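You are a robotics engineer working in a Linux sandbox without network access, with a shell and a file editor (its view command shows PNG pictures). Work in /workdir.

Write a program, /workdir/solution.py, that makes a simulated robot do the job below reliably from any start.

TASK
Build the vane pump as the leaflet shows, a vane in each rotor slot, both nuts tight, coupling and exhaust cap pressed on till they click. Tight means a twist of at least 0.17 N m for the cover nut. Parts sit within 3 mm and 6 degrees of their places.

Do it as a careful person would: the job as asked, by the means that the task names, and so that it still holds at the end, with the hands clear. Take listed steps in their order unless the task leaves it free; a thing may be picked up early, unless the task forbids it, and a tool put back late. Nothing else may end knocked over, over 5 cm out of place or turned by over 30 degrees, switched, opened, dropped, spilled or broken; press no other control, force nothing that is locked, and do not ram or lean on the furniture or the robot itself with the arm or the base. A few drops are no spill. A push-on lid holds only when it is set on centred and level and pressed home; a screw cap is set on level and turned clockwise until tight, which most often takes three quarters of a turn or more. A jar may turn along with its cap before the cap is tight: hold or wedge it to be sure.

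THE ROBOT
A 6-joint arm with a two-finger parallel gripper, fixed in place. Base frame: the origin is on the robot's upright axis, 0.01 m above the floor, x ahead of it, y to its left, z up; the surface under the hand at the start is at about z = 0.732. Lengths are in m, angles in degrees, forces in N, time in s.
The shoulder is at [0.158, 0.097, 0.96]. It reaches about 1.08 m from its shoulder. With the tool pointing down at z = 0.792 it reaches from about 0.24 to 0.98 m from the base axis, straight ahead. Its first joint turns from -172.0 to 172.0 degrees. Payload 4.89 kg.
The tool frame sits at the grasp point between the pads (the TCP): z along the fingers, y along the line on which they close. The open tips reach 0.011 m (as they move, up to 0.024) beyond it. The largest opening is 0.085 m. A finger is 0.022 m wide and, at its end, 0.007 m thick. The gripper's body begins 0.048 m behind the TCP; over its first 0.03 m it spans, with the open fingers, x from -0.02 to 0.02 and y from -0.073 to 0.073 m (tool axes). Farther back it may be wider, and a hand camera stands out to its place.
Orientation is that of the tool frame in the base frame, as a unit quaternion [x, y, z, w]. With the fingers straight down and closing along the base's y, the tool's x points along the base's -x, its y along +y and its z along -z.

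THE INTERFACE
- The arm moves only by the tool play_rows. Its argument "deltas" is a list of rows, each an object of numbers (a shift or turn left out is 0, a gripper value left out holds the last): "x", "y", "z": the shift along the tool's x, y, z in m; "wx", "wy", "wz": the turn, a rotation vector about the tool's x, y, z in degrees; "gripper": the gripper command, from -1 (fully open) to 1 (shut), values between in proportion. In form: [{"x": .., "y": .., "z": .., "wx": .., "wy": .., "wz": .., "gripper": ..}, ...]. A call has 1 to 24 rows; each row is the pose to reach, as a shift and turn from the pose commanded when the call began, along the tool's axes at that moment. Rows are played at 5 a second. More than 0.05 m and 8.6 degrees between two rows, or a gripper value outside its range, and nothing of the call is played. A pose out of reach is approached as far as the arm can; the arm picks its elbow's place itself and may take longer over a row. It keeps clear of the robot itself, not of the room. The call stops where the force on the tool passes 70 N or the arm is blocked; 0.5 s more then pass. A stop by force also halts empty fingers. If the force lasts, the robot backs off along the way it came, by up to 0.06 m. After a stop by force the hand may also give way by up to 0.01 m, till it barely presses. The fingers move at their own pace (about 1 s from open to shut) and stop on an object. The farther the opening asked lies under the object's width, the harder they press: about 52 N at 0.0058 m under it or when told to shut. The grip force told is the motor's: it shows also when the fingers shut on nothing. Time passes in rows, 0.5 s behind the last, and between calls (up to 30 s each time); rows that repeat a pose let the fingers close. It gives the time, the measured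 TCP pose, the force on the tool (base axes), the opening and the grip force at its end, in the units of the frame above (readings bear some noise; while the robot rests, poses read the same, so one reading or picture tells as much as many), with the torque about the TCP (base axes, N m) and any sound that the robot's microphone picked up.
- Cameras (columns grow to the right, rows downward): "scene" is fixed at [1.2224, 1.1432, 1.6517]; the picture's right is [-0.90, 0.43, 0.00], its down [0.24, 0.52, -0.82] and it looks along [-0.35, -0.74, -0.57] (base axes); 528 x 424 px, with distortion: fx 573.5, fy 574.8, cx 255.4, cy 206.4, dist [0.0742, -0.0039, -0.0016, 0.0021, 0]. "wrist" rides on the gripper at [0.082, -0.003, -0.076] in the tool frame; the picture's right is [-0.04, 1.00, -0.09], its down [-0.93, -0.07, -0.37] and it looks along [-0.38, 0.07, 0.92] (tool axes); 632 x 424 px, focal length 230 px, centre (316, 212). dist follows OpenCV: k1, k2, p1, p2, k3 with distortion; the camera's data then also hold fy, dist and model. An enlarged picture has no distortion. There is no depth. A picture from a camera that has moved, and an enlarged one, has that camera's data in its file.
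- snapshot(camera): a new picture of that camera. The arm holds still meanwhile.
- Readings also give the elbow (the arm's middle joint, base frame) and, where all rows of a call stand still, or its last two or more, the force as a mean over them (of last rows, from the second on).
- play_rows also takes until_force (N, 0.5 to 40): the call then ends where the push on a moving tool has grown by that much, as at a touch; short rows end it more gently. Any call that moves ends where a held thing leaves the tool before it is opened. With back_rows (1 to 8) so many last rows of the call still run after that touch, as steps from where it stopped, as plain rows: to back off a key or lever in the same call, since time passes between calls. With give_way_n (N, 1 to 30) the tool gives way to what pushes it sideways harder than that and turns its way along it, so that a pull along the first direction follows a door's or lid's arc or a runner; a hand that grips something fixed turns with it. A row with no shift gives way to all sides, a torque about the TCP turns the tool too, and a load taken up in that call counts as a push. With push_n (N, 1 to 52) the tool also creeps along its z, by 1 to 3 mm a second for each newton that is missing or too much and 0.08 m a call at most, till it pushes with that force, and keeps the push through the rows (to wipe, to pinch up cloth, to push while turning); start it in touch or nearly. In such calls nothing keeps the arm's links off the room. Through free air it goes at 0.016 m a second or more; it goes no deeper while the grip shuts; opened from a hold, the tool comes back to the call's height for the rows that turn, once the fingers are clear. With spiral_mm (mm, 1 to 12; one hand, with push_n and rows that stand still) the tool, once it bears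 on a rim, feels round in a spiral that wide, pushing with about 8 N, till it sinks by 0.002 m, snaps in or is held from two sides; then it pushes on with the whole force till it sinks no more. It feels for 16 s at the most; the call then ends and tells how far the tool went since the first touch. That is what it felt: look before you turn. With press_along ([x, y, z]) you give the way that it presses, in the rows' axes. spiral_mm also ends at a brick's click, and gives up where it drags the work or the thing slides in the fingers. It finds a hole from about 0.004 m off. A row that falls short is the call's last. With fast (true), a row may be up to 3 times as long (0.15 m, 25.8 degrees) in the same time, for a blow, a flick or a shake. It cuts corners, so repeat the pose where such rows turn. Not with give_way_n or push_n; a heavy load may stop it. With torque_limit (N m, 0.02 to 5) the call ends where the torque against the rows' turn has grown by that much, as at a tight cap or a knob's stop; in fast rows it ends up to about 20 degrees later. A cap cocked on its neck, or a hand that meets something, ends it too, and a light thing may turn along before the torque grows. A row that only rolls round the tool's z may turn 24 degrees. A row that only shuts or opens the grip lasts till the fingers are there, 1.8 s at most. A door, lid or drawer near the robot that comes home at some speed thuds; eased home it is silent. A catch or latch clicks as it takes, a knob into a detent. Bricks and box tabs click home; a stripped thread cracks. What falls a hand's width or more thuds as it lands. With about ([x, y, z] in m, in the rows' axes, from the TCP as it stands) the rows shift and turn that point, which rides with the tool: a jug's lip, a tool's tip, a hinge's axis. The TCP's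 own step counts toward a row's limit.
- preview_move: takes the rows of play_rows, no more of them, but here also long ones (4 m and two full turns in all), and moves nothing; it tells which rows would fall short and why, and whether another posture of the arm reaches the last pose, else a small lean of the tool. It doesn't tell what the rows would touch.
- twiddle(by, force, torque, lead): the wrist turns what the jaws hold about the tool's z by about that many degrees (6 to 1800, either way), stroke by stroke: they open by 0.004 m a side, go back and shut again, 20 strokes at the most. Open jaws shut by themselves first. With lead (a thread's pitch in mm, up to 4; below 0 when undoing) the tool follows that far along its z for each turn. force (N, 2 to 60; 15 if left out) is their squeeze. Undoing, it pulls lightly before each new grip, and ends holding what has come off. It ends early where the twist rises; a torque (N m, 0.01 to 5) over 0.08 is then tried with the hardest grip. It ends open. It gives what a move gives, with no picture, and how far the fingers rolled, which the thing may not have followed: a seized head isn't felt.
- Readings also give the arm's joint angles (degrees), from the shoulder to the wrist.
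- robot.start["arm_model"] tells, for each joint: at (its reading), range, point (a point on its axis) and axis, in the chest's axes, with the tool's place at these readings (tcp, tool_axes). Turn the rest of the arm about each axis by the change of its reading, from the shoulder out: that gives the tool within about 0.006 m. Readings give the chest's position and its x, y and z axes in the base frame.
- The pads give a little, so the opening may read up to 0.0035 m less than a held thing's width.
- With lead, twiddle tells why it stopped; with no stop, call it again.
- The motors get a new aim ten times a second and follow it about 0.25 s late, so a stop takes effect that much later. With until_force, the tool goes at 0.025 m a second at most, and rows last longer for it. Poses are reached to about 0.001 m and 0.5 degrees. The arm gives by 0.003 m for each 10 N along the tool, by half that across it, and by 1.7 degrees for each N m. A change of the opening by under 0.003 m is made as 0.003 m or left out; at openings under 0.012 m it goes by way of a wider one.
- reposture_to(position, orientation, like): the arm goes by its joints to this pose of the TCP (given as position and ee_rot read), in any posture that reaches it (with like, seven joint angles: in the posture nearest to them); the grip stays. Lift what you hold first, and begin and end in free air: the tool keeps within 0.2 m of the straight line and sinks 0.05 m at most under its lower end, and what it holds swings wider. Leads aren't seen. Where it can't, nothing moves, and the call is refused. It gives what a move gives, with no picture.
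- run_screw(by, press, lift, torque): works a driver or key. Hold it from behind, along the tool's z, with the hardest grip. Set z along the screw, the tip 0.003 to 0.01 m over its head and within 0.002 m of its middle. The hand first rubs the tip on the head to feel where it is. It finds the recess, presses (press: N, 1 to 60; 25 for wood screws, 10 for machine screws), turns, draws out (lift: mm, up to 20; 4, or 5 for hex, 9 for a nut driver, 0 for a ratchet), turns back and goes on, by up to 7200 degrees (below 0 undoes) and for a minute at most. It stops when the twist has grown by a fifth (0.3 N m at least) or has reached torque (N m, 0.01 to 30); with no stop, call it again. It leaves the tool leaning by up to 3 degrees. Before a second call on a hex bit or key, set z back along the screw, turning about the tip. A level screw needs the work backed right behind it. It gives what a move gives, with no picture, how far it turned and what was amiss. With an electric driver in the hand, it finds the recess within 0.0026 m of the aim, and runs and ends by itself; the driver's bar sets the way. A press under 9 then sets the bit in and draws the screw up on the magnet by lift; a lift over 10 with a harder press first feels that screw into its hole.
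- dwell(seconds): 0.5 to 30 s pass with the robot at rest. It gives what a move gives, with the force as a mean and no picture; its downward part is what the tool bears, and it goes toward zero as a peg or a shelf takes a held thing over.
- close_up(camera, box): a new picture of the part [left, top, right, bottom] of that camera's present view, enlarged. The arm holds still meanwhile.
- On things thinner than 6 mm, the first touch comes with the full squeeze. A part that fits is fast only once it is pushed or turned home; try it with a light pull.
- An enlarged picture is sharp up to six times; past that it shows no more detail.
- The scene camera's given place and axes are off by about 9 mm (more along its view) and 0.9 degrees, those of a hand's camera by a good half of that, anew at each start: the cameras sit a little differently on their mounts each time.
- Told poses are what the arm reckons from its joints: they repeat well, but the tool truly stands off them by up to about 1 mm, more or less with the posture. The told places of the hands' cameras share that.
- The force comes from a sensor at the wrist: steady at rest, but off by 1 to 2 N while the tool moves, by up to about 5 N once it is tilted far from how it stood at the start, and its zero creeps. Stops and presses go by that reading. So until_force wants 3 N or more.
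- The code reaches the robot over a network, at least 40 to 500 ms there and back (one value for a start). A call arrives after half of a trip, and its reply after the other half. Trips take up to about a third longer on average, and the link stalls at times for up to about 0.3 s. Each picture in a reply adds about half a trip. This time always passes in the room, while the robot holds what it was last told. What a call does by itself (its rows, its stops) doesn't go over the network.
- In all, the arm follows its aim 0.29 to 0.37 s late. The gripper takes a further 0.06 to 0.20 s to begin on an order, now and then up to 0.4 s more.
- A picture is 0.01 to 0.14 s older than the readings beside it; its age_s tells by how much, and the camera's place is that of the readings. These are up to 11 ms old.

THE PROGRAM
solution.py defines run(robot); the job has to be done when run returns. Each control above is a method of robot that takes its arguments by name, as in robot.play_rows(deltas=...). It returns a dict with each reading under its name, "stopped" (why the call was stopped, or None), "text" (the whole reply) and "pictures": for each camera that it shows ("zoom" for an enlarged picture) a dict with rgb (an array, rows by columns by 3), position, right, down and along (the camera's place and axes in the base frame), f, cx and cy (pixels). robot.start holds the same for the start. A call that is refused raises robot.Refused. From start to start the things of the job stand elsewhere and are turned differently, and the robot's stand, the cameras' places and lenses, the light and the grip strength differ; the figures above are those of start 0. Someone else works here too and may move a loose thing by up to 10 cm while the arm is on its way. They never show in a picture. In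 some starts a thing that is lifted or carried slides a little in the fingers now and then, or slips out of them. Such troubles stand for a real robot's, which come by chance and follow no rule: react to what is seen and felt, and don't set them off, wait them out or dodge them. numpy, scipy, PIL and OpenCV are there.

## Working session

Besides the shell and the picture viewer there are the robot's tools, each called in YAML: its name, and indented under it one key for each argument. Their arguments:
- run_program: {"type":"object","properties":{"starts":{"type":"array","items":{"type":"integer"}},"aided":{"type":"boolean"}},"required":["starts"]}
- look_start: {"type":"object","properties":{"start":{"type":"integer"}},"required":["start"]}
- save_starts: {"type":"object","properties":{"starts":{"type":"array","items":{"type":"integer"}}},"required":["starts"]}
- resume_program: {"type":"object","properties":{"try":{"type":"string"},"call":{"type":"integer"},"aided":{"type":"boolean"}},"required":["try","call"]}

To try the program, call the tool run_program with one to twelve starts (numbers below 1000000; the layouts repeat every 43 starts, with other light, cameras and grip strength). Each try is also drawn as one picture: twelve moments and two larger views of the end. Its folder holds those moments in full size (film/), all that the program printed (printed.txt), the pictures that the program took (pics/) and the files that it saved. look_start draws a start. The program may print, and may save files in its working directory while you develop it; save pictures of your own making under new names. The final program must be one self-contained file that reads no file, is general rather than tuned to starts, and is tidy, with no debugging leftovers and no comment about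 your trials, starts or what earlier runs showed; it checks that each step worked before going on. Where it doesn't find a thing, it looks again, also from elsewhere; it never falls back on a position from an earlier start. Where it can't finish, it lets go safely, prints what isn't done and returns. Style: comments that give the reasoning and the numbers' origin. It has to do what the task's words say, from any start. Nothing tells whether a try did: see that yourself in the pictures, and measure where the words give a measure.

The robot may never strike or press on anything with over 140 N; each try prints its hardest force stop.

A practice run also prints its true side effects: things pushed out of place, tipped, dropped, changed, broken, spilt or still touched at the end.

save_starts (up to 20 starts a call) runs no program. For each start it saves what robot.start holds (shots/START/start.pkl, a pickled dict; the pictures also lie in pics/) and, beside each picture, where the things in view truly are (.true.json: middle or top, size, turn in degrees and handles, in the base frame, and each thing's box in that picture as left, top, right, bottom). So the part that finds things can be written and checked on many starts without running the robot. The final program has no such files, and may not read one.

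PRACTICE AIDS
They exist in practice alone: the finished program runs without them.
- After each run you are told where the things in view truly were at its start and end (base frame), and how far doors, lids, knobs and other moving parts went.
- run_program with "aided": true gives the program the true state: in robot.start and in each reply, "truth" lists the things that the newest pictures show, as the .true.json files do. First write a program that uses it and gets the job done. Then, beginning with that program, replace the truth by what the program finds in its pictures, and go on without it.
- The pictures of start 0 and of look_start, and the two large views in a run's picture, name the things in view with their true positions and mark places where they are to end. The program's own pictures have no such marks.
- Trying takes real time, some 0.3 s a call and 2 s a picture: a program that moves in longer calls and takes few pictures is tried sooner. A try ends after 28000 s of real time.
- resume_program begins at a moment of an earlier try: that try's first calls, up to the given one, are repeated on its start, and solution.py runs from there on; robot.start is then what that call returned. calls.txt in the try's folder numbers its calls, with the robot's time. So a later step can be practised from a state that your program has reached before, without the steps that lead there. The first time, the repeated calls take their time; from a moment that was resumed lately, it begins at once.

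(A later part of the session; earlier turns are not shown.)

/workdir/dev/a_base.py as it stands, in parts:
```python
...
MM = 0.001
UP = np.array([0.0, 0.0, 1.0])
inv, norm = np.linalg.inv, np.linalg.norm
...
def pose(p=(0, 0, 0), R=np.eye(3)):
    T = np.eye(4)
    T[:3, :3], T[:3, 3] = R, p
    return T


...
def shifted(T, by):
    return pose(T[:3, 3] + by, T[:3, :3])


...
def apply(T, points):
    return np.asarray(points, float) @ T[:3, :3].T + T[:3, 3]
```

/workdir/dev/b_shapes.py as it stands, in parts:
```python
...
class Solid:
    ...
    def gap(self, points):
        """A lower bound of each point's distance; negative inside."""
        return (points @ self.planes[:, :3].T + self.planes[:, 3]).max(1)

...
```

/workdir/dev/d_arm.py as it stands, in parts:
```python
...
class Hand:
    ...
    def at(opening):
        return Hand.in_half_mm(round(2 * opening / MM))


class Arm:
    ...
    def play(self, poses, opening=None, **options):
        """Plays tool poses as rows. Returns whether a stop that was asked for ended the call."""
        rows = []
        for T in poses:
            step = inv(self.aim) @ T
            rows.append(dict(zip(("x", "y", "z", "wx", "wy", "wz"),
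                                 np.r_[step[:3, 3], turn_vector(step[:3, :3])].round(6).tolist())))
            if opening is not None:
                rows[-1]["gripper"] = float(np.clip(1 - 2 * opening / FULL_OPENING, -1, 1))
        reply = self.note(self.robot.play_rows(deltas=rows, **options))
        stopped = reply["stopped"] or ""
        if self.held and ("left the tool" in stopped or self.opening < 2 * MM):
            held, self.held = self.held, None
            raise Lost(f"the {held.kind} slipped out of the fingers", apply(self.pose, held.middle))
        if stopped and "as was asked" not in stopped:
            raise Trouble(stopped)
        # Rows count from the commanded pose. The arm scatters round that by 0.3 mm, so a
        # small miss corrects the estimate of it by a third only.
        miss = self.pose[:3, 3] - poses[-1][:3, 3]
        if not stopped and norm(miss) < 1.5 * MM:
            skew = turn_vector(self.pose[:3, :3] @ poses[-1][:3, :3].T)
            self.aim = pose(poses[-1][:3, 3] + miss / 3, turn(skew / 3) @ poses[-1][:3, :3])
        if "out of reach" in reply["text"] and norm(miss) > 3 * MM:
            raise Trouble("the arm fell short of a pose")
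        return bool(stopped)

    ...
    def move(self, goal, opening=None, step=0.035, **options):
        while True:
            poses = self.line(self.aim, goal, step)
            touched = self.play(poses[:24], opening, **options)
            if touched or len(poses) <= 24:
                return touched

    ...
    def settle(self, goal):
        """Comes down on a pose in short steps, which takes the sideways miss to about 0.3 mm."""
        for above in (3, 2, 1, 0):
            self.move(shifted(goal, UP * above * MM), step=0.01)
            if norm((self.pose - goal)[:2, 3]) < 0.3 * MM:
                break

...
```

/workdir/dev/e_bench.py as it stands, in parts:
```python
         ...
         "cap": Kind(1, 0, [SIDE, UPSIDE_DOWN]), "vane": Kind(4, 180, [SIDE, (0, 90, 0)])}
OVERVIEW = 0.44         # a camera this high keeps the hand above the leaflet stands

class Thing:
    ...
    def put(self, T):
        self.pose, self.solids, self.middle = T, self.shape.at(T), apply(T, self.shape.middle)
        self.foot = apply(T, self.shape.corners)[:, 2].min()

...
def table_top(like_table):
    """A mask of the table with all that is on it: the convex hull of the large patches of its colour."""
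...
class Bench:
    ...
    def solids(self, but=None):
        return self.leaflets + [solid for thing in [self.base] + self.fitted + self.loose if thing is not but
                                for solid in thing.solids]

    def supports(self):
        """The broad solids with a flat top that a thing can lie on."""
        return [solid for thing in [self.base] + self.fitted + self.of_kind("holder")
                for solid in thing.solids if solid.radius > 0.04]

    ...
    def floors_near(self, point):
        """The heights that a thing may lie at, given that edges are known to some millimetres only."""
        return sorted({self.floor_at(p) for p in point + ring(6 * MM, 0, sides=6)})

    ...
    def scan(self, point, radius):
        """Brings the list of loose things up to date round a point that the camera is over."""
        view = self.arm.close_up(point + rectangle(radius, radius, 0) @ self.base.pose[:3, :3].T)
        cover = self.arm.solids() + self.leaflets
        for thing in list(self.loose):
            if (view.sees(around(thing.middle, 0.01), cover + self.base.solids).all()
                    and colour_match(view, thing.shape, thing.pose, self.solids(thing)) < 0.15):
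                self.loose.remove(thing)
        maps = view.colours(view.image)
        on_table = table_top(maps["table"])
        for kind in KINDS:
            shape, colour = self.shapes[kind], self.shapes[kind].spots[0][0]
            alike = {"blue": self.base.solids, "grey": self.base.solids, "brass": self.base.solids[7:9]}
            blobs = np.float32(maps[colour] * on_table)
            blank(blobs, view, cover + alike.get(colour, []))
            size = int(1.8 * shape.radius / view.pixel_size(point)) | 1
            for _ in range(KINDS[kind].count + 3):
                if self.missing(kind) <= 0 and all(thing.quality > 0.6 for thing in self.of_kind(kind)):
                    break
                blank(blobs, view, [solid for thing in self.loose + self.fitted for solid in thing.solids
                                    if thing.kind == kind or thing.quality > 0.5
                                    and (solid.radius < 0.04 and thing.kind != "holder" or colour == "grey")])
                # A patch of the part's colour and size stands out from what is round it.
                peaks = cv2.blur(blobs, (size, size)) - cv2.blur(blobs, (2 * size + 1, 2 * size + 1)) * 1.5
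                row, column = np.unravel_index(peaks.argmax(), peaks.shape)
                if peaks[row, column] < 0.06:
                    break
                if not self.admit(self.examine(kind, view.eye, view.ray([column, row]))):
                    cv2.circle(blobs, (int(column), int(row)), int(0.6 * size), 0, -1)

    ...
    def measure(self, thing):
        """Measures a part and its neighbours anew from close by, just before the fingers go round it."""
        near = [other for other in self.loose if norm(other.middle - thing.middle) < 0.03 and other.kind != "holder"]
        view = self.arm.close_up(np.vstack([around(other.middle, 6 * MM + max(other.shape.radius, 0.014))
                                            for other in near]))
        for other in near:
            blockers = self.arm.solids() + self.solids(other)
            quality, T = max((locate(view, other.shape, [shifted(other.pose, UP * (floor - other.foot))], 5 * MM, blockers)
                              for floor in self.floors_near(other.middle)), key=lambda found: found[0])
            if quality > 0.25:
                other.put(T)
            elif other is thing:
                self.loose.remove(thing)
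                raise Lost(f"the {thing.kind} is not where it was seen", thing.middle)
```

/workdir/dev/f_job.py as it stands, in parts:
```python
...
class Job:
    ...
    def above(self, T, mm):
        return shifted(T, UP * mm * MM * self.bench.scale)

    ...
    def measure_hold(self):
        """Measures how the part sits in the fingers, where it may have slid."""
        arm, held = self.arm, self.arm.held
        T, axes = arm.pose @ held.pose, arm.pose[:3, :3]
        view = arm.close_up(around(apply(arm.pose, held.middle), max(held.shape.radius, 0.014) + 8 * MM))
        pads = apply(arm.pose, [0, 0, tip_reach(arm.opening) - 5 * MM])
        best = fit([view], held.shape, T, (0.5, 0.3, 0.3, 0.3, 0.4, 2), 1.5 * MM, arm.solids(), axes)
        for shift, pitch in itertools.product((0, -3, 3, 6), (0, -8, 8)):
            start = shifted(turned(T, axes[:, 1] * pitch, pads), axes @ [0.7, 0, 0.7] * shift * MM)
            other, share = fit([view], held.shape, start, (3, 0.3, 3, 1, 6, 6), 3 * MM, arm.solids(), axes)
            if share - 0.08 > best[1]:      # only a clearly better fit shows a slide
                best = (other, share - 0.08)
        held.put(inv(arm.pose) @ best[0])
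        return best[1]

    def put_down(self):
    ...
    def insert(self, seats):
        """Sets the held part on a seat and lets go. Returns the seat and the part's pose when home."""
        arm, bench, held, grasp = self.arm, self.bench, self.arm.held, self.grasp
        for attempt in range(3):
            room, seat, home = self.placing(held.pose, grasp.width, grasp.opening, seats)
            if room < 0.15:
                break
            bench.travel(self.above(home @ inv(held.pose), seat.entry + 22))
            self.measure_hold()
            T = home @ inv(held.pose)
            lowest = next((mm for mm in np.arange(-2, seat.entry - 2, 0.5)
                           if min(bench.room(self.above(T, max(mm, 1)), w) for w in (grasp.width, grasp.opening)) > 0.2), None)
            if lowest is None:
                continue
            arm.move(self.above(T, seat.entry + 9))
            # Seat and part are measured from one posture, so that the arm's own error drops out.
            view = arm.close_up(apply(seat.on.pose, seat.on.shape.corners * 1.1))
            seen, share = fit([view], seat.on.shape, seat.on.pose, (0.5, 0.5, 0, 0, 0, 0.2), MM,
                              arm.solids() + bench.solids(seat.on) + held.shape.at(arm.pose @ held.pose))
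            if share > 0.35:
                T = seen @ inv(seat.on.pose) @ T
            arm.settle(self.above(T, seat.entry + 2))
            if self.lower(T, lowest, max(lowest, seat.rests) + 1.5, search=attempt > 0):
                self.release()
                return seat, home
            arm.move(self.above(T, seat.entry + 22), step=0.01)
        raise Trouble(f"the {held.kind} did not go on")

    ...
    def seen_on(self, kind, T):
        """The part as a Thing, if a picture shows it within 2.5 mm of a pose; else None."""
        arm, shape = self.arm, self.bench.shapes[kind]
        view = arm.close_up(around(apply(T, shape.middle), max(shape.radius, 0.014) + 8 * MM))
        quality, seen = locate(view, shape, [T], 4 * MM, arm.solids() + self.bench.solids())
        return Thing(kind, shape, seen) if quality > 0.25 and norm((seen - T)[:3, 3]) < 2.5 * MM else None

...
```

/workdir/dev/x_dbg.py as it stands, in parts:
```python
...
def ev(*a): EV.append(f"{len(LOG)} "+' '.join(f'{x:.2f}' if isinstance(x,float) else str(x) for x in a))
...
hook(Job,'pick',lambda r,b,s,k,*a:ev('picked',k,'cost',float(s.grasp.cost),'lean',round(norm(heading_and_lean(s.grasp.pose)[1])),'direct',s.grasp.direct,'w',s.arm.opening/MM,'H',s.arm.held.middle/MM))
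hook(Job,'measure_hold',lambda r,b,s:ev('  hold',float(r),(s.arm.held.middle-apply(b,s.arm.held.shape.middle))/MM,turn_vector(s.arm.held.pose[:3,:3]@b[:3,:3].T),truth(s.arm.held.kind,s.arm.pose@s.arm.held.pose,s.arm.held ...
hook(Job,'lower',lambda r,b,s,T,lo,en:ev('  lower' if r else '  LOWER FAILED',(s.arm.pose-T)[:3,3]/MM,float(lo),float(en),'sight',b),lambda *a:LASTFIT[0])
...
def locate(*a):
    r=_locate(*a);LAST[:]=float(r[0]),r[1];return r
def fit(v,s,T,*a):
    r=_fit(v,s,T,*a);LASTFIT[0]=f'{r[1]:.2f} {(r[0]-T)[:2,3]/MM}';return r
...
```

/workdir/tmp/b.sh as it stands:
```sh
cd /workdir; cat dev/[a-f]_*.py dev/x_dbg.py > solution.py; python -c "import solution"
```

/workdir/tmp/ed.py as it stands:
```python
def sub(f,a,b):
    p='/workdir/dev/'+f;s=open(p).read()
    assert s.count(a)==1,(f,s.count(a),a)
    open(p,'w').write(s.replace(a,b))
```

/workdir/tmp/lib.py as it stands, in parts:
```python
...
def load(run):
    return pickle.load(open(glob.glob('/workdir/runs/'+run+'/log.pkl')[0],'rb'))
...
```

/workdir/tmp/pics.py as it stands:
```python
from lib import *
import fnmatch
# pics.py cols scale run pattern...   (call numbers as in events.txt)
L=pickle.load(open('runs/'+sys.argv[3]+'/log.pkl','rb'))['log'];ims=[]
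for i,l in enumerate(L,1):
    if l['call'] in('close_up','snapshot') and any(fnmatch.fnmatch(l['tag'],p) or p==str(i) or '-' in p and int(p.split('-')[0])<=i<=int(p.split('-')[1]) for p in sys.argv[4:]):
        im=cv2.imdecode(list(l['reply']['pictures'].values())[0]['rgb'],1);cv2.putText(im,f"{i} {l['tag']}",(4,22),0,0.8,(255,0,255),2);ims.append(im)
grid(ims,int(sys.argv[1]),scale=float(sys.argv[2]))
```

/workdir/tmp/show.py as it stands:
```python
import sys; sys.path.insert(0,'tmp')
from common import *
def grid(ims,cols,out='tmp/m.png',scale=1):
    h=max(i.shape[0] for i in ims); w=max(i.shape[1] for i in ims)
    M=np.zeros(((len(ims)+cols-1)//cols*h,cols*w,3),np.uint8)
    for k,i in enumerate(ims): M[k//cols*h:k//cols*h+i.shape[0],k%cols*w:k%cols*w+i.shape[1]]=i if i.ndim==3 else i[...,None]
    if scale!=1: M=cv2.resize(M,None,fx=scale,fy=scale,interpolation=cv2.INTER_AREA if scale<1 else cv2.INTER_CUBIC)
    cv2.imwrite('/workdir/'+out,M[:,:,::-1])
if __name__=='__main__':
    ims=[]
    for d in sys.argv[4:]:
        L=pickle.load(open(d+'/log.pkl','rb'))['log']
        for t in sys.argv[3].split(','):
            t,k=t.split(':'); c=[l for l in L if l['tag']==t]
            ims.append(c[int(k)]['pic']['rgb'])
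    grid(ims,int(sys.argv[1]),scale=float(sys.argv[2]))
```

View /workdir/tmp/m.png

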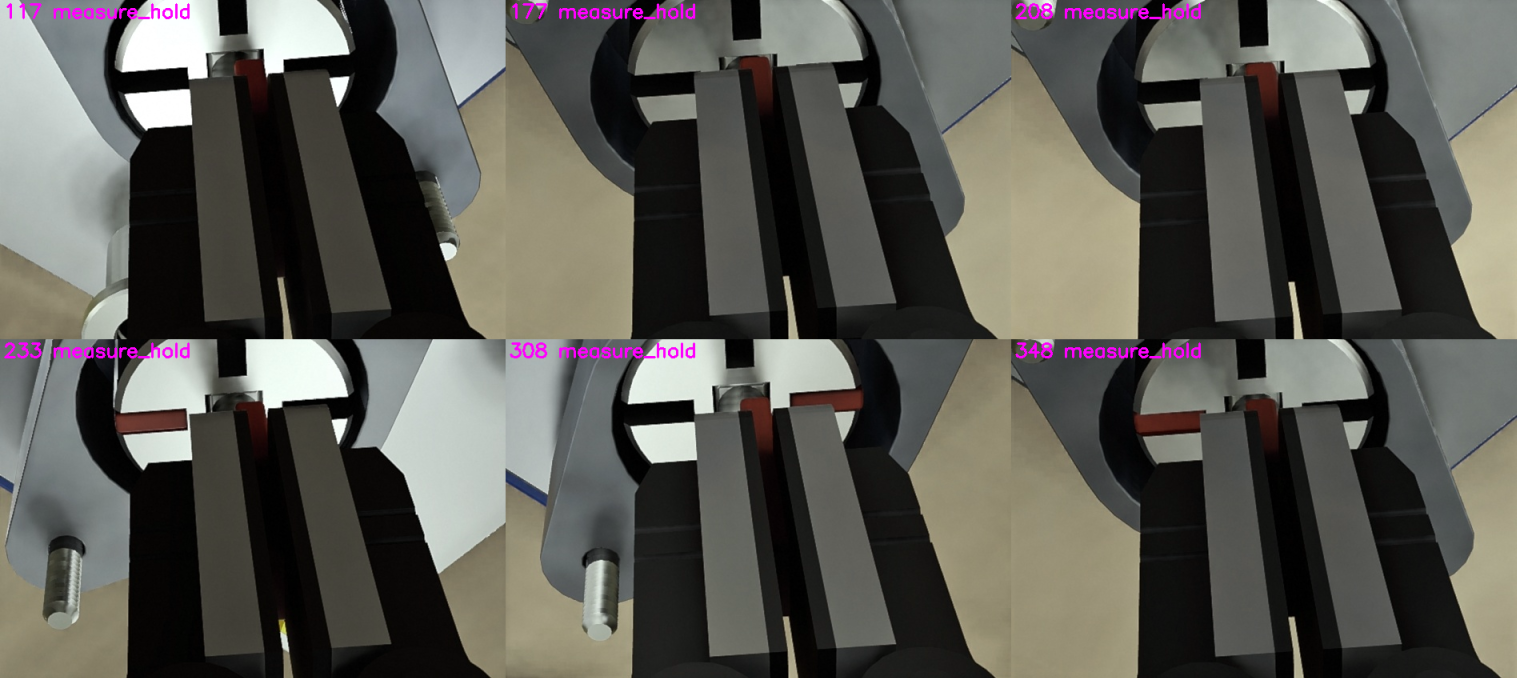

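```bash
cd /workdir && cat > tmp/e1.py <<'EOF'
from ed import sub
sub('d_arm.py','''        if stopped and "as was asked" not in stopped:
''','''        if stopped and "as was asked" not in stopped and "push_n" not in options:
''')
sub('e_bench.py','''    def supports(self):''','''    def blockers(self, point, but=None):
        """All that may hide a thing at this point. The stator round it doesn't: its model lacks the bore."""
        return self.arm.solids() + [solid for solid in self.solids(but)
                                    if solid.radius < BROAD or solid.gap(point[None])[0] > 0]

    def supports(self):''')
sub('e_bench.py','''solid.radius > 0.04]''','''solid.radius > BROAD]''')
sub('e_bench.py','''(solid.radius < 0.04 and''','''(solid.radius < BROAD and''')
sub('e_bench.py','''OVERVIEW = 0.44 ''','''BROAD = 0.04            # only pump body, stator, cover and the holder's plate have a larger radius
OVERVIEW = 0.44 ''')
sub('e_bench.py','''            alike = {"blue": self.base.solids, "grey": self.base.solids, "brass": self.base.solids[7:9]}
''','''''')
sub('e_bench.py','''        on_table = table_top(maps["table"])
''','''        on_table = table_top(maps["table"])
        body, nipple = self.base.solids, self.base.solids[7:9]
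        alike = {"blue": body, "grey": body, "brass": nipple, "brown": nipple}
''')
sub('e_bench.py','''            blockers = self.arm.solids() + self.solids(other)
            quality, T = max((locate(view, other.shape, [shifted(other.pose, UP * (floor - other.foot))], 5 * MM, blockers)
                              for floor in self.floors_near(other.middle)), key=lambda found: found[0])
''','''            blockers = self.blockers(other.middle, other)
            # At an edge it may stand on either floor, but a change of mind needs a clearly better fit.
            quality, T = max((locate(view, other.shape, [shifted(other.pose, UP * (floor - other.foot))], 5 * MM, blockers)
                              for floor in self.floors_near(other.middle)),
                             key=lambda found: found[0] * (1 if abs((found[1] - other.pose)[2, 3]) < MM else 0.75))
''')
sub('f_job.py','''        arm, held = self.arm, self.arm.held
        T, axes = arm.pose @ held.pose, arm.pose[:3, :3]
''','''        arm, held = self.arm, self.arm.held
        if held.kind == "vane":     # edge-on between the pads it shows too little; touch has to tell
            return
        T, axes = arm.pose @ held.pose, arm.pose[:3, :3]
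''')
sub('f_job.py','''        held.put(inv(arm.pose) @ best[0])
        return best[1]
''','''        held.put(inv(arm.pose) @ best[0])
''')
sub('f_job.py','''                              arm.solids() + bench.solids(seat.on) + held.shape.at(arm.pose @ held.pose))''',
'''                              bench.blockers(seat.on.middle, seat.on) + held.shape.at(arm.pose @ held.pose))''')
sub('f_job.py','''            arm.move(self.above(T, seat.entry + 9))''','''            arm.move(self.above(T, seat.entry + 12))''')
sub('f_job.py','''            arm.settle(self.above(T, seat.entry + 2))''','''            arm.settle(self.above(T, seat.entry + 5))''')
sub('f_job.py','''4 * MM, arm.solids() + self.bench.solids())''','''4 * MM, self.bench.blockers(apply(T, shape.middle)))''')
sub('x_dbg.py',"ev('  hold',float(r),","ev('  hold',")
EOF
cd tmp && python e1.py && cd .. && sh tmp/b.sh
```

```text
(no output)
```

run_program:
  starts: [11,2]
  aided: true

```text
start 11: the program ran to its end; ended at 791 s after 379 calls; force stops 1, the hardest at 70 N; side effects: none; picture: runs/019_start11/film.png
truly, at the start (base frame, m): slotted rotor middle [0.566, -0.341, 0.764], turned -24.0 degrees; iron stator middle [0.688, -0.24, 0.764], turned 134.0 degrees; pump cover middle [0.713, 0.261, 0.758], turned -146.0 degrees; pump vane middle [0.874, 0.207, 0.771], turned 58.0 degrees; pump vane middle [0.851, 0.183, 0.771], turned -121.0 degrees; pump vane middle [0.824, 0.162, 0.771], turned -149.0 degrees; pump vane middle [0.795, 0.124, 0.771], turned 52.0 degrees; inlet strainer middle [0.715, 0.092, 0.761], turned 97.0 degrees; cover nut middle [0.567, -0.114, 0.76], turned -38.0 degrees; cover nut middle [0.603, -0.018, 0.76], turned 71.0 degrees; drive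 coupling middle [0.647, -0.433, 0.762], turned 93.0 degrees; exhaust cap middle [0.584, -0.222, 0.76], turned 26.0 degrees
truly, at the end (base frame, m): iron stator middle [0.759, -0.063, 0.804], turned 84.0 degrees; pump cover middle [0.759, -0.064, 0.826], turned -96.0 degrees; inlet strainer middle [0.823, -0.038, 0.811], turned 92.0 degrees; cover nut middle [0.763, -0.024, 0.836], turned -18.0 degrees; cover nut middle [0.754, -0.103, 0.836], turned 63.0 degrees; drive coupling middle [0.762, -0.064, 0.847], turned 117.0 degrees; exhaust cap middle [0.816, -0.103, 0.812], turned 34.0 degrees; vane holder middle [0.827, 0.165, 0.758], turned -128.0 degrees
nut tight at 0.32 N m
nut tight at 0.36 N m
The pump is built.
real 538 cpu 21

start 2: the program ran to its end; ended at 1058 s after 437 calls; force stops 0; side effects: none; picture: runs/019_start2/film.png
truly, at the start (base frame, m): slotted rotor middle [0.54, -0.064, 0.764], turned -12.0 degrees; iron stator middle [0.597, -0.108, 0.764], turned 22.0 degrees; pump cover middle [0.888, 0.284, 0.759], turned -167.0 degrees; pump vane middle [0.662, 0.205, 0.772], turned -164.0 degrees; pump vane middle [0.67, 0.228, 0.772], turned -175.0 degrees; pump vane middle [0.705, 0.206, 0.772], turned 170.0 degrees; pump vane middle [0.729, 0.209, 0.772], turned 177.0 degrees; inlet strainer middle [0.442, -0.016, 0.762], turned 114.0 degrees; cover nut middle [0.636, 0.123, 0.76], turned -146.0 degrees; cover nut middle [0.582, 0.105, 0.76], turned -113.0 degrees; drive coupling middle [0.677, -0.009, 0.762], turned -36.0 degrees; exhaust cap middle [0.849, 0.132, 0.761], turned 172.0 degrees; vane holder middle [0.701, 0.217, 0.759], turned 1.0 degrees
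truly, at the end (base frame, m): iron stator middle [0.721, 0.101, 0.805], turned 43.0 degrees; pump cover middle [0.721, 0.1, 0.827], turned -137.0 degrees; inlet strainer middle [0.788, 0.078, 0.812], turned 130.0 degrees; cover nut middle [0.692, 0.073, 0.837], turned -6.0 degrees; cover nut middle [0.75, 0.128, 0.837], turned 9.0 degrees; drive coupling middle [0.723, 0.098, 0.848], turned -66.0 degrees; exhaust cap middle [0.74, 0.033, 0.813], turned 139.0 degrees; vane holder middle [0.701, 0.217, 0.759], turned 1.0 degrees
the nut did not go on; taking it anew
the nut did not go on; taking it anew
the nut slipped out of the fingers; looking for it
nut tight at 0.36 N m
the nut slipped out of the fingers; looking for it
nut tight at 0.35 N m
The pump is built.
real 749 cpu 23
```

```bash
cd /workdir && for r in 019_start11 019_start2; do grep -v "reject\|admit" runs/$r/events.txt | cut -c1-190 | awk '/measure vane/{f=1} f' ; echo; done
```

```text
103 measure vane 0.55 [ 0.5  0.5 -0. ] err[ 0.2  1.2 -0.2] yaw1 tilt0/0
109 picked vane cost 1.09 lean 0 direct True w 3.50 H [-4.1  0.  22.3]
112   hold [0. 0. 0.] [0. 0. 0.] err[ 0.3  1.6 -0.8] yaw-0 tilt0/0
119   lower [ 0.4 -0.3 16.6] 16.50 18.00 sight 0.56 [ 0.4 -0.3]
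123   unseen vane 0.00 [0. 0.] 
124   unseen vane 0.00 [0. 0.] 
125   unseen vane 0.00 [0. 0.] 
126   seen vane 0.91 [0.4 0.5] err[0.4 1.9 0. ] yaw-1 tilt0/0
128 measure vane 0.60 [ 0.3  0.6 -0. ] err[-0.2  1.3 -0.2] yaw0 tilt0/0
136 picked vane cost 1.09 lean 0 direct True w 3.50 H [-4.1 -0.1 22.5]
139   hold [0. 0. 0.] [0. 0. 0.] err[-1.   0.5 -0.7] yaw-0 tilt0/0
146   lower [ 0.   0.4 16.1] 16.50 18.00 sight 0.43 [-0.  -0.8]
150   unseen vane 0.00 [0. 0.] 
151   seen vane 0.58 [1.3 1.2] err[0.9 1.8 0. ] yaw-3 tilt0/0
153 measure vane 0.70 [ 0.7  0.3 -0. ] err[-0.1  0.6 -0.2] yaw1 tilt0/0
161 picked vane cost 1.09 lean 0 direct True w 3.50 H [-4.   0.1 22.7]
164   hold [0. 0. 0.] [0. 0. 0.] err[ 0.1  1.4 -0.4] yaw0 tilt0/0
170   lower [-0.1  0.3 15.2] 16.00 17.50 sight 0.52 [ 0.3 -0.8]
174   unseen vane 0.00 [0. 0.] 
175   seen vane 0.79 [ 0.2 -0. ] err[0.4 1.7 0. ] yaw-2 tilt0/0
177 measure vane 0.58 [ 0.5  0.4 -0. ] err[ 0.2  1.2 -0.2] yaw1 tilt0/0
185 picked vane cost 1.39 lean 0 direct True w 3.50 H [ 4.3 -0.  22.2]
188   hold [0. 0. 0.] [0. 0. 0.] err[-0.2  0.9 -0.5] yaw-1 tilt0/0
192   lower [-0.3  0.3 16.5] 16.50 18.00 sight 0.67 [ 0.3 -0.6]
196   seen vane 0.74 [-0.3  0.4] err[0.1 1.6 0. ] yaw0 tilt0/0
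198 measure cover 0.74 [0.2 0.  0. ] err[ 0.1  1.  -0.1] yaw-0 tilt0/0
204 picked cover cost 2.00 lean 0 direct True w 55.80 H [ 0.  -0.  12.7]
206   hold [ 0.4  0.5 -0.8] [-0.1 -0.6  0.1] err[-0.3  1.6 -0.1] yaw-1 tilt0/0
213   lower [-0.   0.2  0.5] -2.00 1.50 sight 0.77 [-0.3  0. ]
217   seen cover 0.79 [-0.1  0.7] err[-0.3  2.  -0. ] yaw-1 tilt0/0
219 measure nut 0.77 [ 0.4 -0.4  0. ] err[ 0.3  0.5 -0.7] yaw0 tilt0/0
227 picked nut cost 1.17 lean 0 direct True w 24.20 H [-0.1  0.  20.6]
229   hold [-0.2  0.4 -0.2] [ 0.  -0.2  0.2] err[ 0.5  1.2 -0.3] yaw0 tilt0/0
233   lower [0.2 0.  5.4] -2.00 6.60 sight 0.90 [0.2 0.1]
237   seen nut 0.66 [-0.1  1. ] err[ 0.1  2.1 -0.9] yaw0 tilt0/0
244    ! tighten ['fingers rolled: 1080.0', 'strokes: 7']
245    ! tighten ['fingers rolled: 686.0', 'strokes: 6', 'stopped: the twist at the wrist rose to the torque asked for']
250   seen nut 0.85 [-0.3 -0.3] err[ 0.   0.8 -1. ] yaw0 tilt0/0
250 tight
252 measure nut 0.79 [ 1.  -0.6  0. ] err[ 0.5  0.4 -0.7] yaw-0 tilt0/0
260 picked nut cost 1.17 lean 0 direct True w 23.80 H [ 0.3  0.  21.1]
262   hold [-1.2  0.3  0.6] [-0.  -1.2  0.3] err[ 1.6  1.1 -1.1] yaw0 tilt1/0
268   lower [0.6 0.  5.1] -2.00 6.60 sight 0.88 [-0.1  0. ]
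272   seen nut 0.69 [-0.7  0.6] err[-0.3  1.2 -0.9] yaw0 tilt0/0
279    ! tighten ['fingers rolled: 1080.0', 'strokes: 7']
280    ! tighten ['fingers rolled: 677.0', 'strokes: 6', 'stopped: the twist at the wrist rose to the torque asked for']
285   seen nut 0.77 [-0.3 -0.5] err[ 0.   0.2 -1. ] yaw0 tilt0/0
285 tight
287 measure coupling 0.91 [0.8 0.1 0. ] err[ 0.6  0.7 -0.8] yaw-0 tilt0/0
295 picked coupling cost 0.78 lean 0 direct True w 25.40 H [ 0.1  0.  18.1]
297   hold [-0.5  0.1 -0.1] [0.3 1.5 1.1] err[ 0.4  0.9 -0.8] yaw0 tilt2/0
304   lower [ 0.2 -0.   7.8] -2.00 9.00 sight 0.94 [-0.2  0.1]
308   seen coupling 0.97 [-0.6  1. ] err[-0.5  2.  -0.5] yaw0 tilt0/1
312    ! press ['heard: snap', 'stops so far: 1, the hardest at 70 N', 'stopped in row 4: the force on the tool passed its limit at 70 N (the readings are from after the stop); the commanded
313    ! press ['stops so far: 1, the hardest at 70 N']
313 pressed err[0.1 1.  0. ] yaw0 tilt0/1
314    ! travel ['stops so far: 1, the hardest at 70 N']
315 measure cap 0.94 [ 0.9 -0.4  0. ] err[ 0.3  1.2 -0.2] yaw0 tilt0/0
316    ! pick ['stops so far: 1, the hardest at 70 N']
317    ! pick ['stops so far: 1, the hardest at 70 N']
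318    ! pick ['stops so far: 1, the hardest at 70 N']
319    ! pick ['stops so far: 1, the hardest at 70 N']
320    ! pick ['stops so far: 1, the hardest at 70 N']
321    ! pick ['stops so far: 1, the hardest at 70 N']
322    ! pick ['stops so far: 1, the hardest at 70 N']
323    ! pick ['stops so far: 1, the hardest at 70 N']
323 picked cap cost 0.88 lean 0 direct True w 21.10 H [-0.3 -0.  17.8]
324    ! travel ['stops so far: 1, the hardest at 70 N']
325    ! travel ['stops so far: 1, the hardest at 70 N']
326    ! travel ['stops so far: 1, the hardest at 70 N']
327   hold [-0.6  0.3 -0.1] [ 0. -0. -0.] err[ 0.2  0.6 -1.3] yaw-0 tilt0/0
328    ! insert ['stops so far: 1, the hardest at 70 N']
330    ! insert ['stops so far: 1, the hardest at 70 N']
331    ! lower ['stops so far: 1, the hardest at 70 N']
331   lower [-0.1  0.3  1.2] -2.00 3.20 sight 0.80 [0.4 0.5]
332    ! insert ['stops so far: 1, the hardest at 70 N']
333    ! insert ['stops so far: 1, the hardest at 70 N']
334    ! travel ['stops so far: 1, the hardest at 70 N']
335   seen cap 0.88 [0.2 1.3] err[ 0.4  1.8 -0.6] yaw0 tilt0/0
336    ! travel ['stops so far: 1, the hardest at 70 N']
337    ! press ['stops so far: 1, the hardest at 70 N']
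338    ! press ['stops so far: 1, the hardest at 70 N']
339    ! press ['heard: snap', 'stops so far: 1, the hardest at 70 N']
340    ! press ['stops so far: 1, the hardest at 70 N']
340 pressed err[ 0.1  0.5 -0.3] yaw0 tilt0/0
341    ! travel ['stops so far: 1, the hardest at 70 N']
342    ! travel ['stops so far: 1, the hardest at 70 N']
343    ! travel ['stops so far: 1, the hardest at 70 N']
344 measure strainer 0.84 [1.3 0.3 0. ] err[-0.1  1.4 -0.4] yaw-0 tilt0/0
345    ! pick ['stops so far: 1, the hardest at 70 N']
346    ! pick ['stops so far: 1, the hardest at 70 N']
347    ! pick ['stops so far: 1, the hardest at 70 N']
348    ! pick ['stops so far: 1, the hardest at 70 N']
349    ! pick ['stops so far: 1, the hardest at 70 N']
350    ! pick ['stops so far: 1, the hardest at 70 N']
351    ! pick ['stops so far: 1, the hardest at 70 N']
352    ! pick ['stops so far: 1, the hardest at 70 N']
352 picked strainer cost 1.75 lean 0 direct True w 22.60 H [-0.1  0.  27.7]
353    ! travel ['stops so far: 1, the hardest at 70 N']
354    ! travel ['stops so far: 1, the hardest at 70 N']
355    ! travel ['stops so far: 1, the hardest at 70 N']
356   hold [-0.2  0.3 -0.1] [ 0.  -0.1  0.2] err[ 0.6  0.7 -0.9] yaw0 tilt0/0
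357    ! insert ['stops so far: 1, the hardest at 70 N']
359    ! insert ['stops so far: 1, the hardest at 70 N']
360    ! insert ['stops so far: 1, the hardest at 70 N']
361    ! insert ['stops so far: 1, the hardest at 70 N']
362    ! insert ['stops so far: 1, the hardest at 70 N']
363    ! lower ['stops so far: 1, the hardest at 70 N']
363   LOWER FAILED [ 0.4 -0.3 13.1] -2.00 1.50 sight 0.84 [-0.1  0.3]
364    ! insert ['stops so far: 1, the hardest at 70 N']
365    ! travel ['stops so far: 1, the hardest at 70 N']
366   hold [ 0.1  0.  -0.1] [-0.  -0.1  0.2] err[ 1.1  1.1 -1. ] yaw0 tilt0/1
367    ! insert ['stops so far: 1, the hardest at 70 N']
369    ! insert ['stops so far: 1, the hardest at 70 N']
370    ! insert ['stops so far: 1, the hardest at 70 N']
371    ! insert ['stops so far: 1, the hardest at 70 N']
372    ! insert ['stops so far: 1, the hardest at 70 N']
373    ! lower ['stops so far: 1, the hardest at 70 N']
373   lower [0.1 0.1 0.1] -2.00 1.50 sight 0.82 [-0.1  0.5]
374    ! insert ['stops so far: 1, the hardest at 70 N']
375    ! insert ['stops so far: 1, the hardest at 70 N']
376    ! travel ['stops so far: 1, the hardest at 70 N']
377   seen strainer 0.98 [-0.9  0.9] err[-0.1  1.9 -0.5] yaw0 tilt0/0
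378    !  ['stops so far: 1, the hardest at 70 N']
379    ! travel ['stops so far: 1, the hardest at 70 N']

102 measure vane 0.62 [-0.4  1.1 -0. ] err[-0.  -0.1 -0.7] yaw1 tilt0/0
109 picked vane cost 1.15 lean 0 direct True w 4.10 H [-3.9  0.  22.8]
112   hold [0. 0. 0.] [0. 0. 0.] err[-0.3  0.5 -0.9] yaw0 tilt0/0
116   lower [ 0.1  0.1 15.7] 16.00 17.50 sight 0.52 [0.4 0.6]
120   unseen vane 0.00 [0. 0.] 
121   unseen vane 0.00 [0. 0.] 
122   unseen vane 0.00 [0. 0.] 
123   seen vane 0.85 [-0.1  0.3] err[-0.1  0.1 -0.4] yaw0 tilt0/0
126 measure vane 0.61 [ 0.2 -0.3 -0. ] err[ 0.1  0.2 -0.7] yaw0 tilt0/0
131 picked vane cost 1.17 lean 0 direct True w 4.10 H [-4.1 -0.  22.9]
135   hold [0. 0. 0.] [0. 0. 0.] err[ 0.  -0.3 -0.4] yaw-0 tilt0/1
142   lower [-0.9  0.4 16. ] 16.00 17.50 sight 0.57 [0.7 0.6]
146   unseen vane 0.00 [0. 0.] 
147   unseen vane 0.00 [0. 0.] 
148   seen vane 0.81 [-0.8  1.2] err[-0.8 -0.4 -0.4] yaw2 tilt0/0
151 measure vane 0.55 [ 0.9  0.2 -0. ] err[-0.4  0.6 -0.7] yaw1 tilt0/0
156 picked vane cost 1.17 lean 0 direct True w 4.10 H [ 4.1 -0.  22.7]
159   hold [0. 0. 0.] [0. 0. 0.] err[ 0.1  0.5 -0.2] yaw0 tilt0/0
166   lower [ 0.1 -0.2 16.2] 16.00 17.50 sight 0.69 [0.3 0.5]
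170   unseen vane 0.00 [0. 0.] 
171   seen vane 0.80 [0.7 0.2] err[ 0.3  0.5 -0.4] yaw-1 tilt0/0
174 measure vane 0.75 [ 0.3 -0.  -0. ] err[ 0.1  0.2 -0.7] yaw1 tilt0/0
179 picked vane cost 1.19 lean 0 direct True w 4.10 H [-4.  -0.1 22.7]
182   hold [0. 0. 0.] [0. 0. 0.] err[ 0.4  0.8 -0.1] yaw-0 tilt0/0
186   lower [-0.   0.2 16.4] 16.00 17.50 sight 0.47 [0.1 0.7]
190   seen vane 0.26 [-0.5 -1. ] err[-0.9 -1.3 -0.4] yaw0 tilt0/0
192 measure cover 0.79 [ 0.7 -0.3  0. ] err[ 0.6 -0.2 -0.7] yaw0 tilt0/0
197 picked cover cost 2.00 lean 0 direct True w 56.10 H [ 0.1  0.  12.5]
200   hold [-0.  -0.3 -0.2] [ 0.  -0.3 -0.1] err[0.5 0.1 0.1] yaw1 tilt1/0
207   lower [ 0.5 -0.  -0.1] -2.00 1.50 sight 0.77 [ 0.2 -0.2]
211   seen cover 0.79 [-0.8 -0.6] err[-0.9  0.1 -0.4] yaw1 tilt0/0
213 measure nut 0.73 [-0.1  0.6  0. ] err[-0.4  0.  -0.3] yaw-0 tilt0/0
221 picked nut cost 1.17 lean 0 direct True w 24.10 H [-0.2 -0.1 20.8]
225   hold [0.2 0.1 0.1] [ 0. -0.  0.] err[-0.6  0.2  0. ] yaw-0 tilt0/0
231   LOWER FAILED [ 0.  -0.   7.6] -2.00 6.60 sight 0.85 [0.3 0. ]
234   hold [ 0.1 -0.1 -0. ] [-0.  -0.1 -0.1] err[-0.5  0.3 -0.4] yaw-0 tilt0/0
239    ! lower ['the tool went since the first touch: [-0.0001, -0.0001, -0.0001]', 'stopped in row 4: it sank and bears again, or is held from two sides; the commanded pose is now the measu
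240   LOWER FAILED [-0.1 -0.2  7.5] -2.00 6.60 sight 0.84 [ 0. -0.]
243   hold [-0.7  0.   0.7] [ 0.3 -0.1 -0.8] err[ 0.2  0.  -0.7] yaw-0 tilt0/1
248    ! lower ['the tool went since the first touch: [0.0001, 0.0, -0.0001]', 'stopped in row 4: it sank and bears again, or is held from two sides; the commanded pose is now the measured o
249   LOWER FAILED [0.5 0.2 6.8] -2.00 6.60 sight 0.83 [ 0.3 -0.1]
250 RAISE insert the nut did not go on
254   hold [-0.1 -0.2 -0.1] [-0.  -0.2 -0.1] err[ 0.1  0.2 -0.6] yaw-0 tilt0/1
258 put_down [160. -60.   3.]
261 SEARCH nut True
263 measure nut 0.79 [0.1 0.2 0. ] err[ 0.4  0.5 -0.3] yaw-0 tilt0/0
269 picked nut cost 1.17 lean 0 direct True w 24.10 H [ 0.4  0.  20.9]
273   hold [-1.3 -0.1  0.9] [-0.1 -0.9 -0.6] err[ 1.3  0.2 -1.2] yaw-0 tilt1/0
278   LOWER FAILED [0.2 0.3 7. ] -2.00 6.60 sight 0.84 [ 0.4 -0.3]
281   hold [-0.1  0.1 -0.1] [ 0.  -0.1  0. ] err[ 0.9 -0.2 -0.9] yaw-0 tilt0/1
289    ! lower ['the tool went since the first touch: [-0.0002, 0.0, -0.0001]', 'stopped in row 4: it sank and bears again, or is held from two sides; the commanded pose is now the measured 
290   LOWER FAILED [-0.2 -0.   7. ] -2.00 6.60 sight 0.87 [ 0.3 -0.1]
293   hold [-0.2  0.1 -0.1] [ 0.   0.  -0.1] err[-0.2  0.2 -0.5] yaw0 tilt0/1
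299    ! lower ['the tool went since the first touch: [-0.0001, 0.0, -0.0001]', 'stopped in row 4: it sank and bears again, or is held from two sides; the commanded pose is now the measured 
300   LOWER FAILED [-0.   0.3  7. ] -2.00 6.60 sight 0.86 [ 0.3 -0.1]
301 RAISE insert the nut did not go on
302    ! travel ['stopped in row 3: the held thing left the tool; the commanded pose is now the measured one']
302 RAISE travel the nut slipped out of the fingers
304   unseen nut 0.00 [0. 0.] 
305   seen nut 0.42 [-0.2  0.6] err[-0.7  0.8 -3.1] yaw0 tilt0/0
312    ! tighten ['fingers rolled: 1080.0', 'strokes: 7']
313    ! tighten ['fingers rolled: 920.0', 'strokes: 6']
314    ! tighten ['fingers rolled: 385.0', 'strokes: 5', 'stopped: the twist at the wrist rose to the torque asked for']
324   seen nut 0.80 [ 0.6 -0.3] err[ 0.  -0.1 -1.2] yaw0 tilt0/0
324 tight
327 measure nut 0.68 [0.3 0.1 0. ] err[ 0.3  0.1 -0.3] yaw-0 tilt0/0
332 picked nut cost 1.17 lean 0 direct True w 23.50 H [ 0.3 -0.1 21.3]
335   hold [-0.3  0.1  0.6] [ 0.2 -0.6 -0.4] err[ 0.7 -0.3 -0.9] yaw0 tilt1/0
340   LOWER FAILED [0.4 0.5 7. ] -2.00 6.60 sight 0.85 [-0.3 -0. ]
343   hold [ 0.2  0.  -0. ] [ 0.  -0.1 -0. ] err[ 0.4 -0.4 -1.3] yaw0 tilt0/0
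348    ! lower ['the tool went since the first touch: [-0.0002, 0.0, 0.0]', 'stopped in row 4: it sank and bears again, or is held from two sides; the commanded pose is now the measured one'
349   LOWER FAILED [0.  0.3 6.9] -2.00 6.60 sight 0.86 [-0.2 -0. ]
351    ! travel ['stopped in row 3: the held thing left the tool; the commanded pose is now the measured one']
351 RAISE travel the nut slipped out of the fingers
353   seen nut 0.43 [-1.1 -0.5] err[-0.8 -0.3 -3.1] yaw-0 tilt0/0
357    ! tighten ['fingers rolled: 1080.0', 'strokes: 7']
358    ! tighten ['fingers rolled: 920.0', 'strokes: 6']
359    ! tighten ['fingers rolled: 385.0', 'strokes: 5', 'stopped: the twist at the wrist rose to the torque asked for']
364   seen nut 0.73 [0.1 0.1] err[ 0.4  0.3 -1.2] yaw0 tilt0/0
364 tight
367 measure coupling 0.88 [-1.1 -0.2  0. ] err[-0.3  0.  -0.4] yaw-0 tilt0/0
373 picked coupling cost 0.81 lean 0 direct True w 25.80 H [ 0.  -0.  17.3]
377   hold [-0.4 -0.  -0.1] [ 0.  -0.   0.1] err[-0.3  0.1 -0.6] yaw-0 tilt0/0
381   lower [0.7 0.2 8.4] -2.00 9.00 sight 0.86 [-0.  -0.2]
385   seen coupling 0.66 [ 0.  -0.7] err[-0.8 -0.4 -1.7] yaw0 tilt0/0
389    ! press ['heard: snap']
390 pressed err[ 0.2  0.3 -0.2] yaw0 tilt0/1
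393 measure cap 0.91 [-1.2 -0.9  0. ] err[-0.7  0.1 -0.8] yaw-0 tilt0/0
398 picked cap cost 0.89 lean 0 direct True w 20.70 H [-0.3 -0.  18.2]
402   hold [ 0.4 -0.1  0.1] [ 0.   0.  -0.1] err[-0.3 -0.  -0.4] yaw0 tilt0/0
406   lower [-0.3  0.2  1.5] -2.00 3.20 sight 0.84 [-0.3 -0.3]
410   seen cap 0.83 [-0.2 -0.8] err[-0.3 -0.4  0. ] yaw-0 tilt0/0
414    ! press ['heard: snap']
415 pressed err[-0.1  0.3 -0.7] yaw0 tilt0/0
417 measure strainer 0.91 [0.7 0.4 0. ] err[-0.5  0.2 -0.9] yaw-0 tilt0/0
423 picked strainer cost 1.75 lean 0 direct True w 23.10 H [ 0.1  0.  28.1]
427   hold [-0.1 -0.  -0.1] [-0.  -0.1  0. ] err[ 0.4  0.3 -0.2] yaw-0 tilt0/0
431   lower [ 0.2 -0.2  0.6] -2.00 1.50 sight 0.84 [ 0.1 -0.8]
435   seen strainer 0.73 [ 0.2 -1.8] err[-0.3 -0.6 -0.8] yaw0 tilt0/0
```

View /workdir/runs/019_start11/film.png

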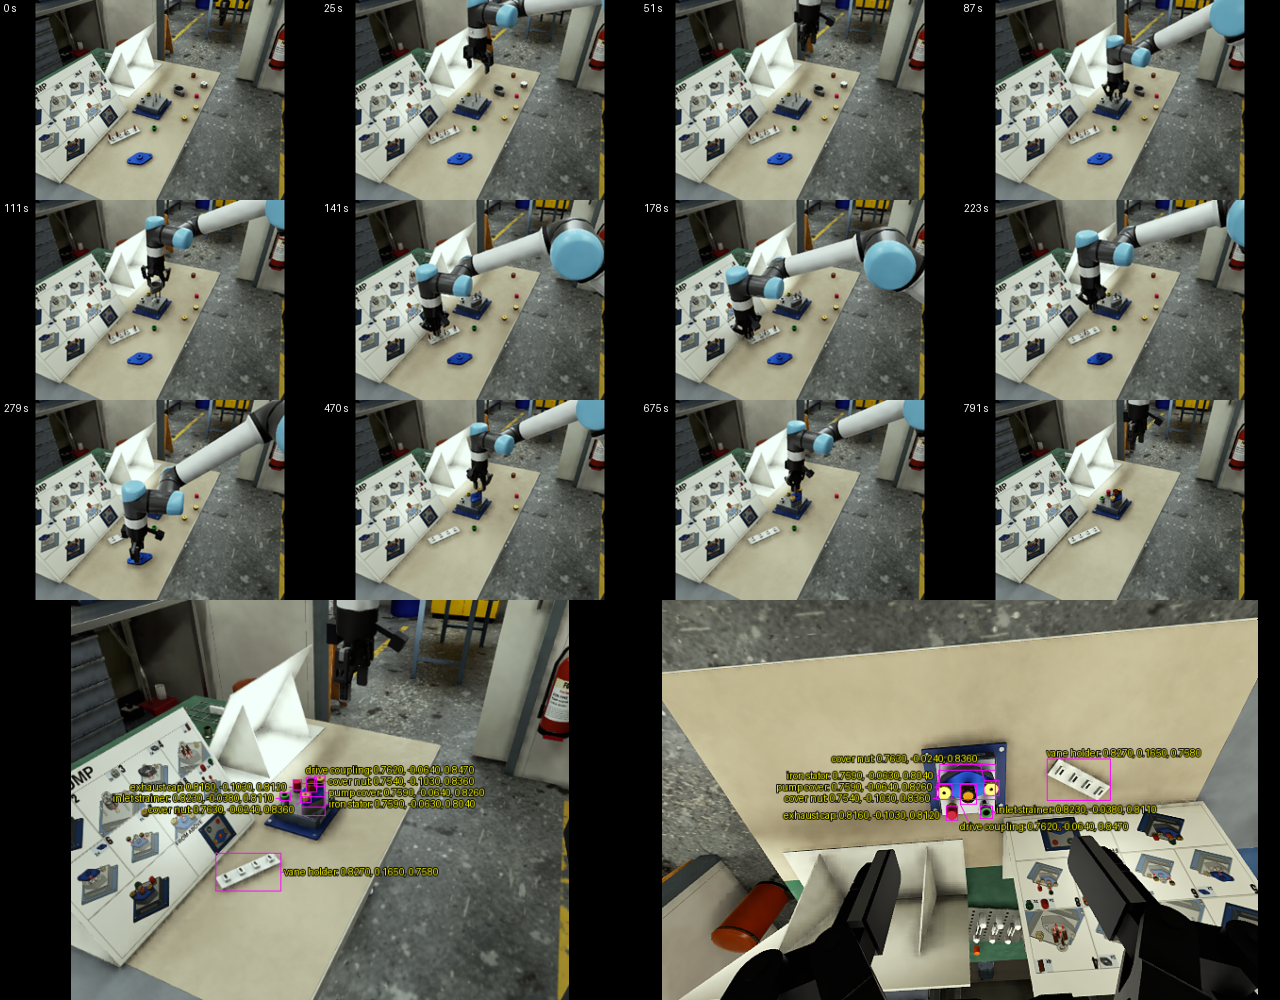

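```bash
cd /workdir && python tmp/pics.py 4 0.55 019_start2 123 190 305 385 && python - <<'EOF'
import sys; sys.path[:0]=['tmp']
from lib import *
for run,rng in (('019_start11',list(range(243,250))+list(range(310,314))),('019_start2',list(range(314,324))+[388,389,390,413,414])):
    D=load(run)
    for n in rng:
        l=D['log'][n-1];r=l['reply']
        if 'position' in r: print(n,l['call'],{k:v for k,v in l['kw'].items() if k!='deltas'},round(r['time'],1),round((r['position'][2]-D['B'][2,3])/MM,1),r['contact_force'],r['moment'],r['joint angles'][-1])
EOF
```

```text
243 play_rows {'until_force': 5} 346.2 115.0 [0.3, 0.2, 0.6] [-0.03, 0.04, -0.01] -49.3
244 twiddle {'by': 1080, 'force': 15, 'torque': 0.3, 'lead': 1.0} 410.9 113.7 [0.1, 0.6, 0.4] [-0.08, 0.01, -0.01] 130.8
245 twiddle {'by': 1080, 'force': 15, 'torque': 0.3, 'lead': 1.0} 469.7 112.6 [0.2, 0.2, 1.0] [-0.01, 0.02, 0.0] 81.1
246 play_rows {} 471.2 112.6 [-0.9, 0.5, 2.7] [0.03, 0.16, 0.01] 81.1
247 play_rows {} 472.4 112.6 [0.7, 0.1, 0.5] [0.01, 0.07, 0.33] 83.1
248 play_rows {} 473.5 112.6 [0.3, 0.1, 0.7] [0.0, 0.05, -0.02] 83.7
249 play_rows {} 475.4 157.8 [0.4, 0.0, 0.7] [0.0, 0.04, -0.03] 83.6
310 play_rows {'until_force': 4} 685.9 140.7 [0.5, 0.4, 1.2] [-0.07, 0.06, 0.0] -1.2
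311 play_rows {'push_n': 20} 688.2 137.2 [-3.3, 1.6, 18.7] [0.0, 0.26, 0.0] -1.1
312 play_rows {'push_n': 35} 689.7 132.5 [0.2, 0.5, 1.9] [-0.07, 0.09, -0.01] -1.1
313 play_rows {} 691.8 192.4 [0.5, 0.9, 0.4] [-0.11, 0.07, -0.02] -1.0
314 twiddle {'by': 1080, 'force': 15, 'torque': 0.3, 'lead': 1.0} 678.2 110.6 [0.5, 0.4, 0.6] [-0.04, 0.06, 0.0] 24.2
315 play_rows {} 679.9 110.7 [0.5, 0.7, 0.9] [0.06, -0.08, 0.06] 24.1
316 play_rows {} 681.2 110.7 [0.4, 0.5, 1.2] [-0.01, -0.11, 0.28] 26.2
317 play_rows {} 682.5 110.6 [-0.5, 0.6, 2.0] [-0.07, 0.03, 0.28] 28.5
318 play_rows {} 683.8 110.6 [1.4, 0.9, 0.8] [-0.15, 0.13, 0.36] 31.2
319 play_rows {} 685.1 110.6 [0.3, 0.3, 1.8] [-0.1, 0.26, 0.26] 33.2
320 play_rows {} 686.4 110.6 [0.4, 0.3, 1.3] [0.07, 0.08, 0.3] 35.8
321 play_rows {} 687.6 110.6 [1.4, 0.7, 1.3] [0.06, -0.11, 0.42] 38.5
322 play_rows {} 689.1 110.6 [0.7, 0.5, 1.4] [-0.05, 0.07, -0.01] 39.1
323 play_rows {} 691.2 155.6 [0.5, 0.7, 1.0] [-0.09, 0.06, -0.01] 39.1
388 play_rows {'push_n': 20} 972.0 138.8 [-2.8, -0.4, 20.0] [0.06, 0.2, 0.02] -3.0
389 play_rows {'push_n': 35} 974.5 133.3 [-6.0, 0.3, 31.4] [-0.02, 0.31, 0.02] -3.0
390 play_rows {} 976.7 178.2 [0.2, 0.1, 1.3] [0.01, 0.02, 0.0] -3.0
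413 play_rows {'push_n': 20} 1015.0 98.1 [-3.5, 1.2, 19.1] [-0.04, 0.2, 0.03] 6.4
414 play_rows {'push_n': 35} 1017.5 96.8 [-8.2, 1.8, 35.4] [-0.04, 0.3, 0.03] 6.4
```

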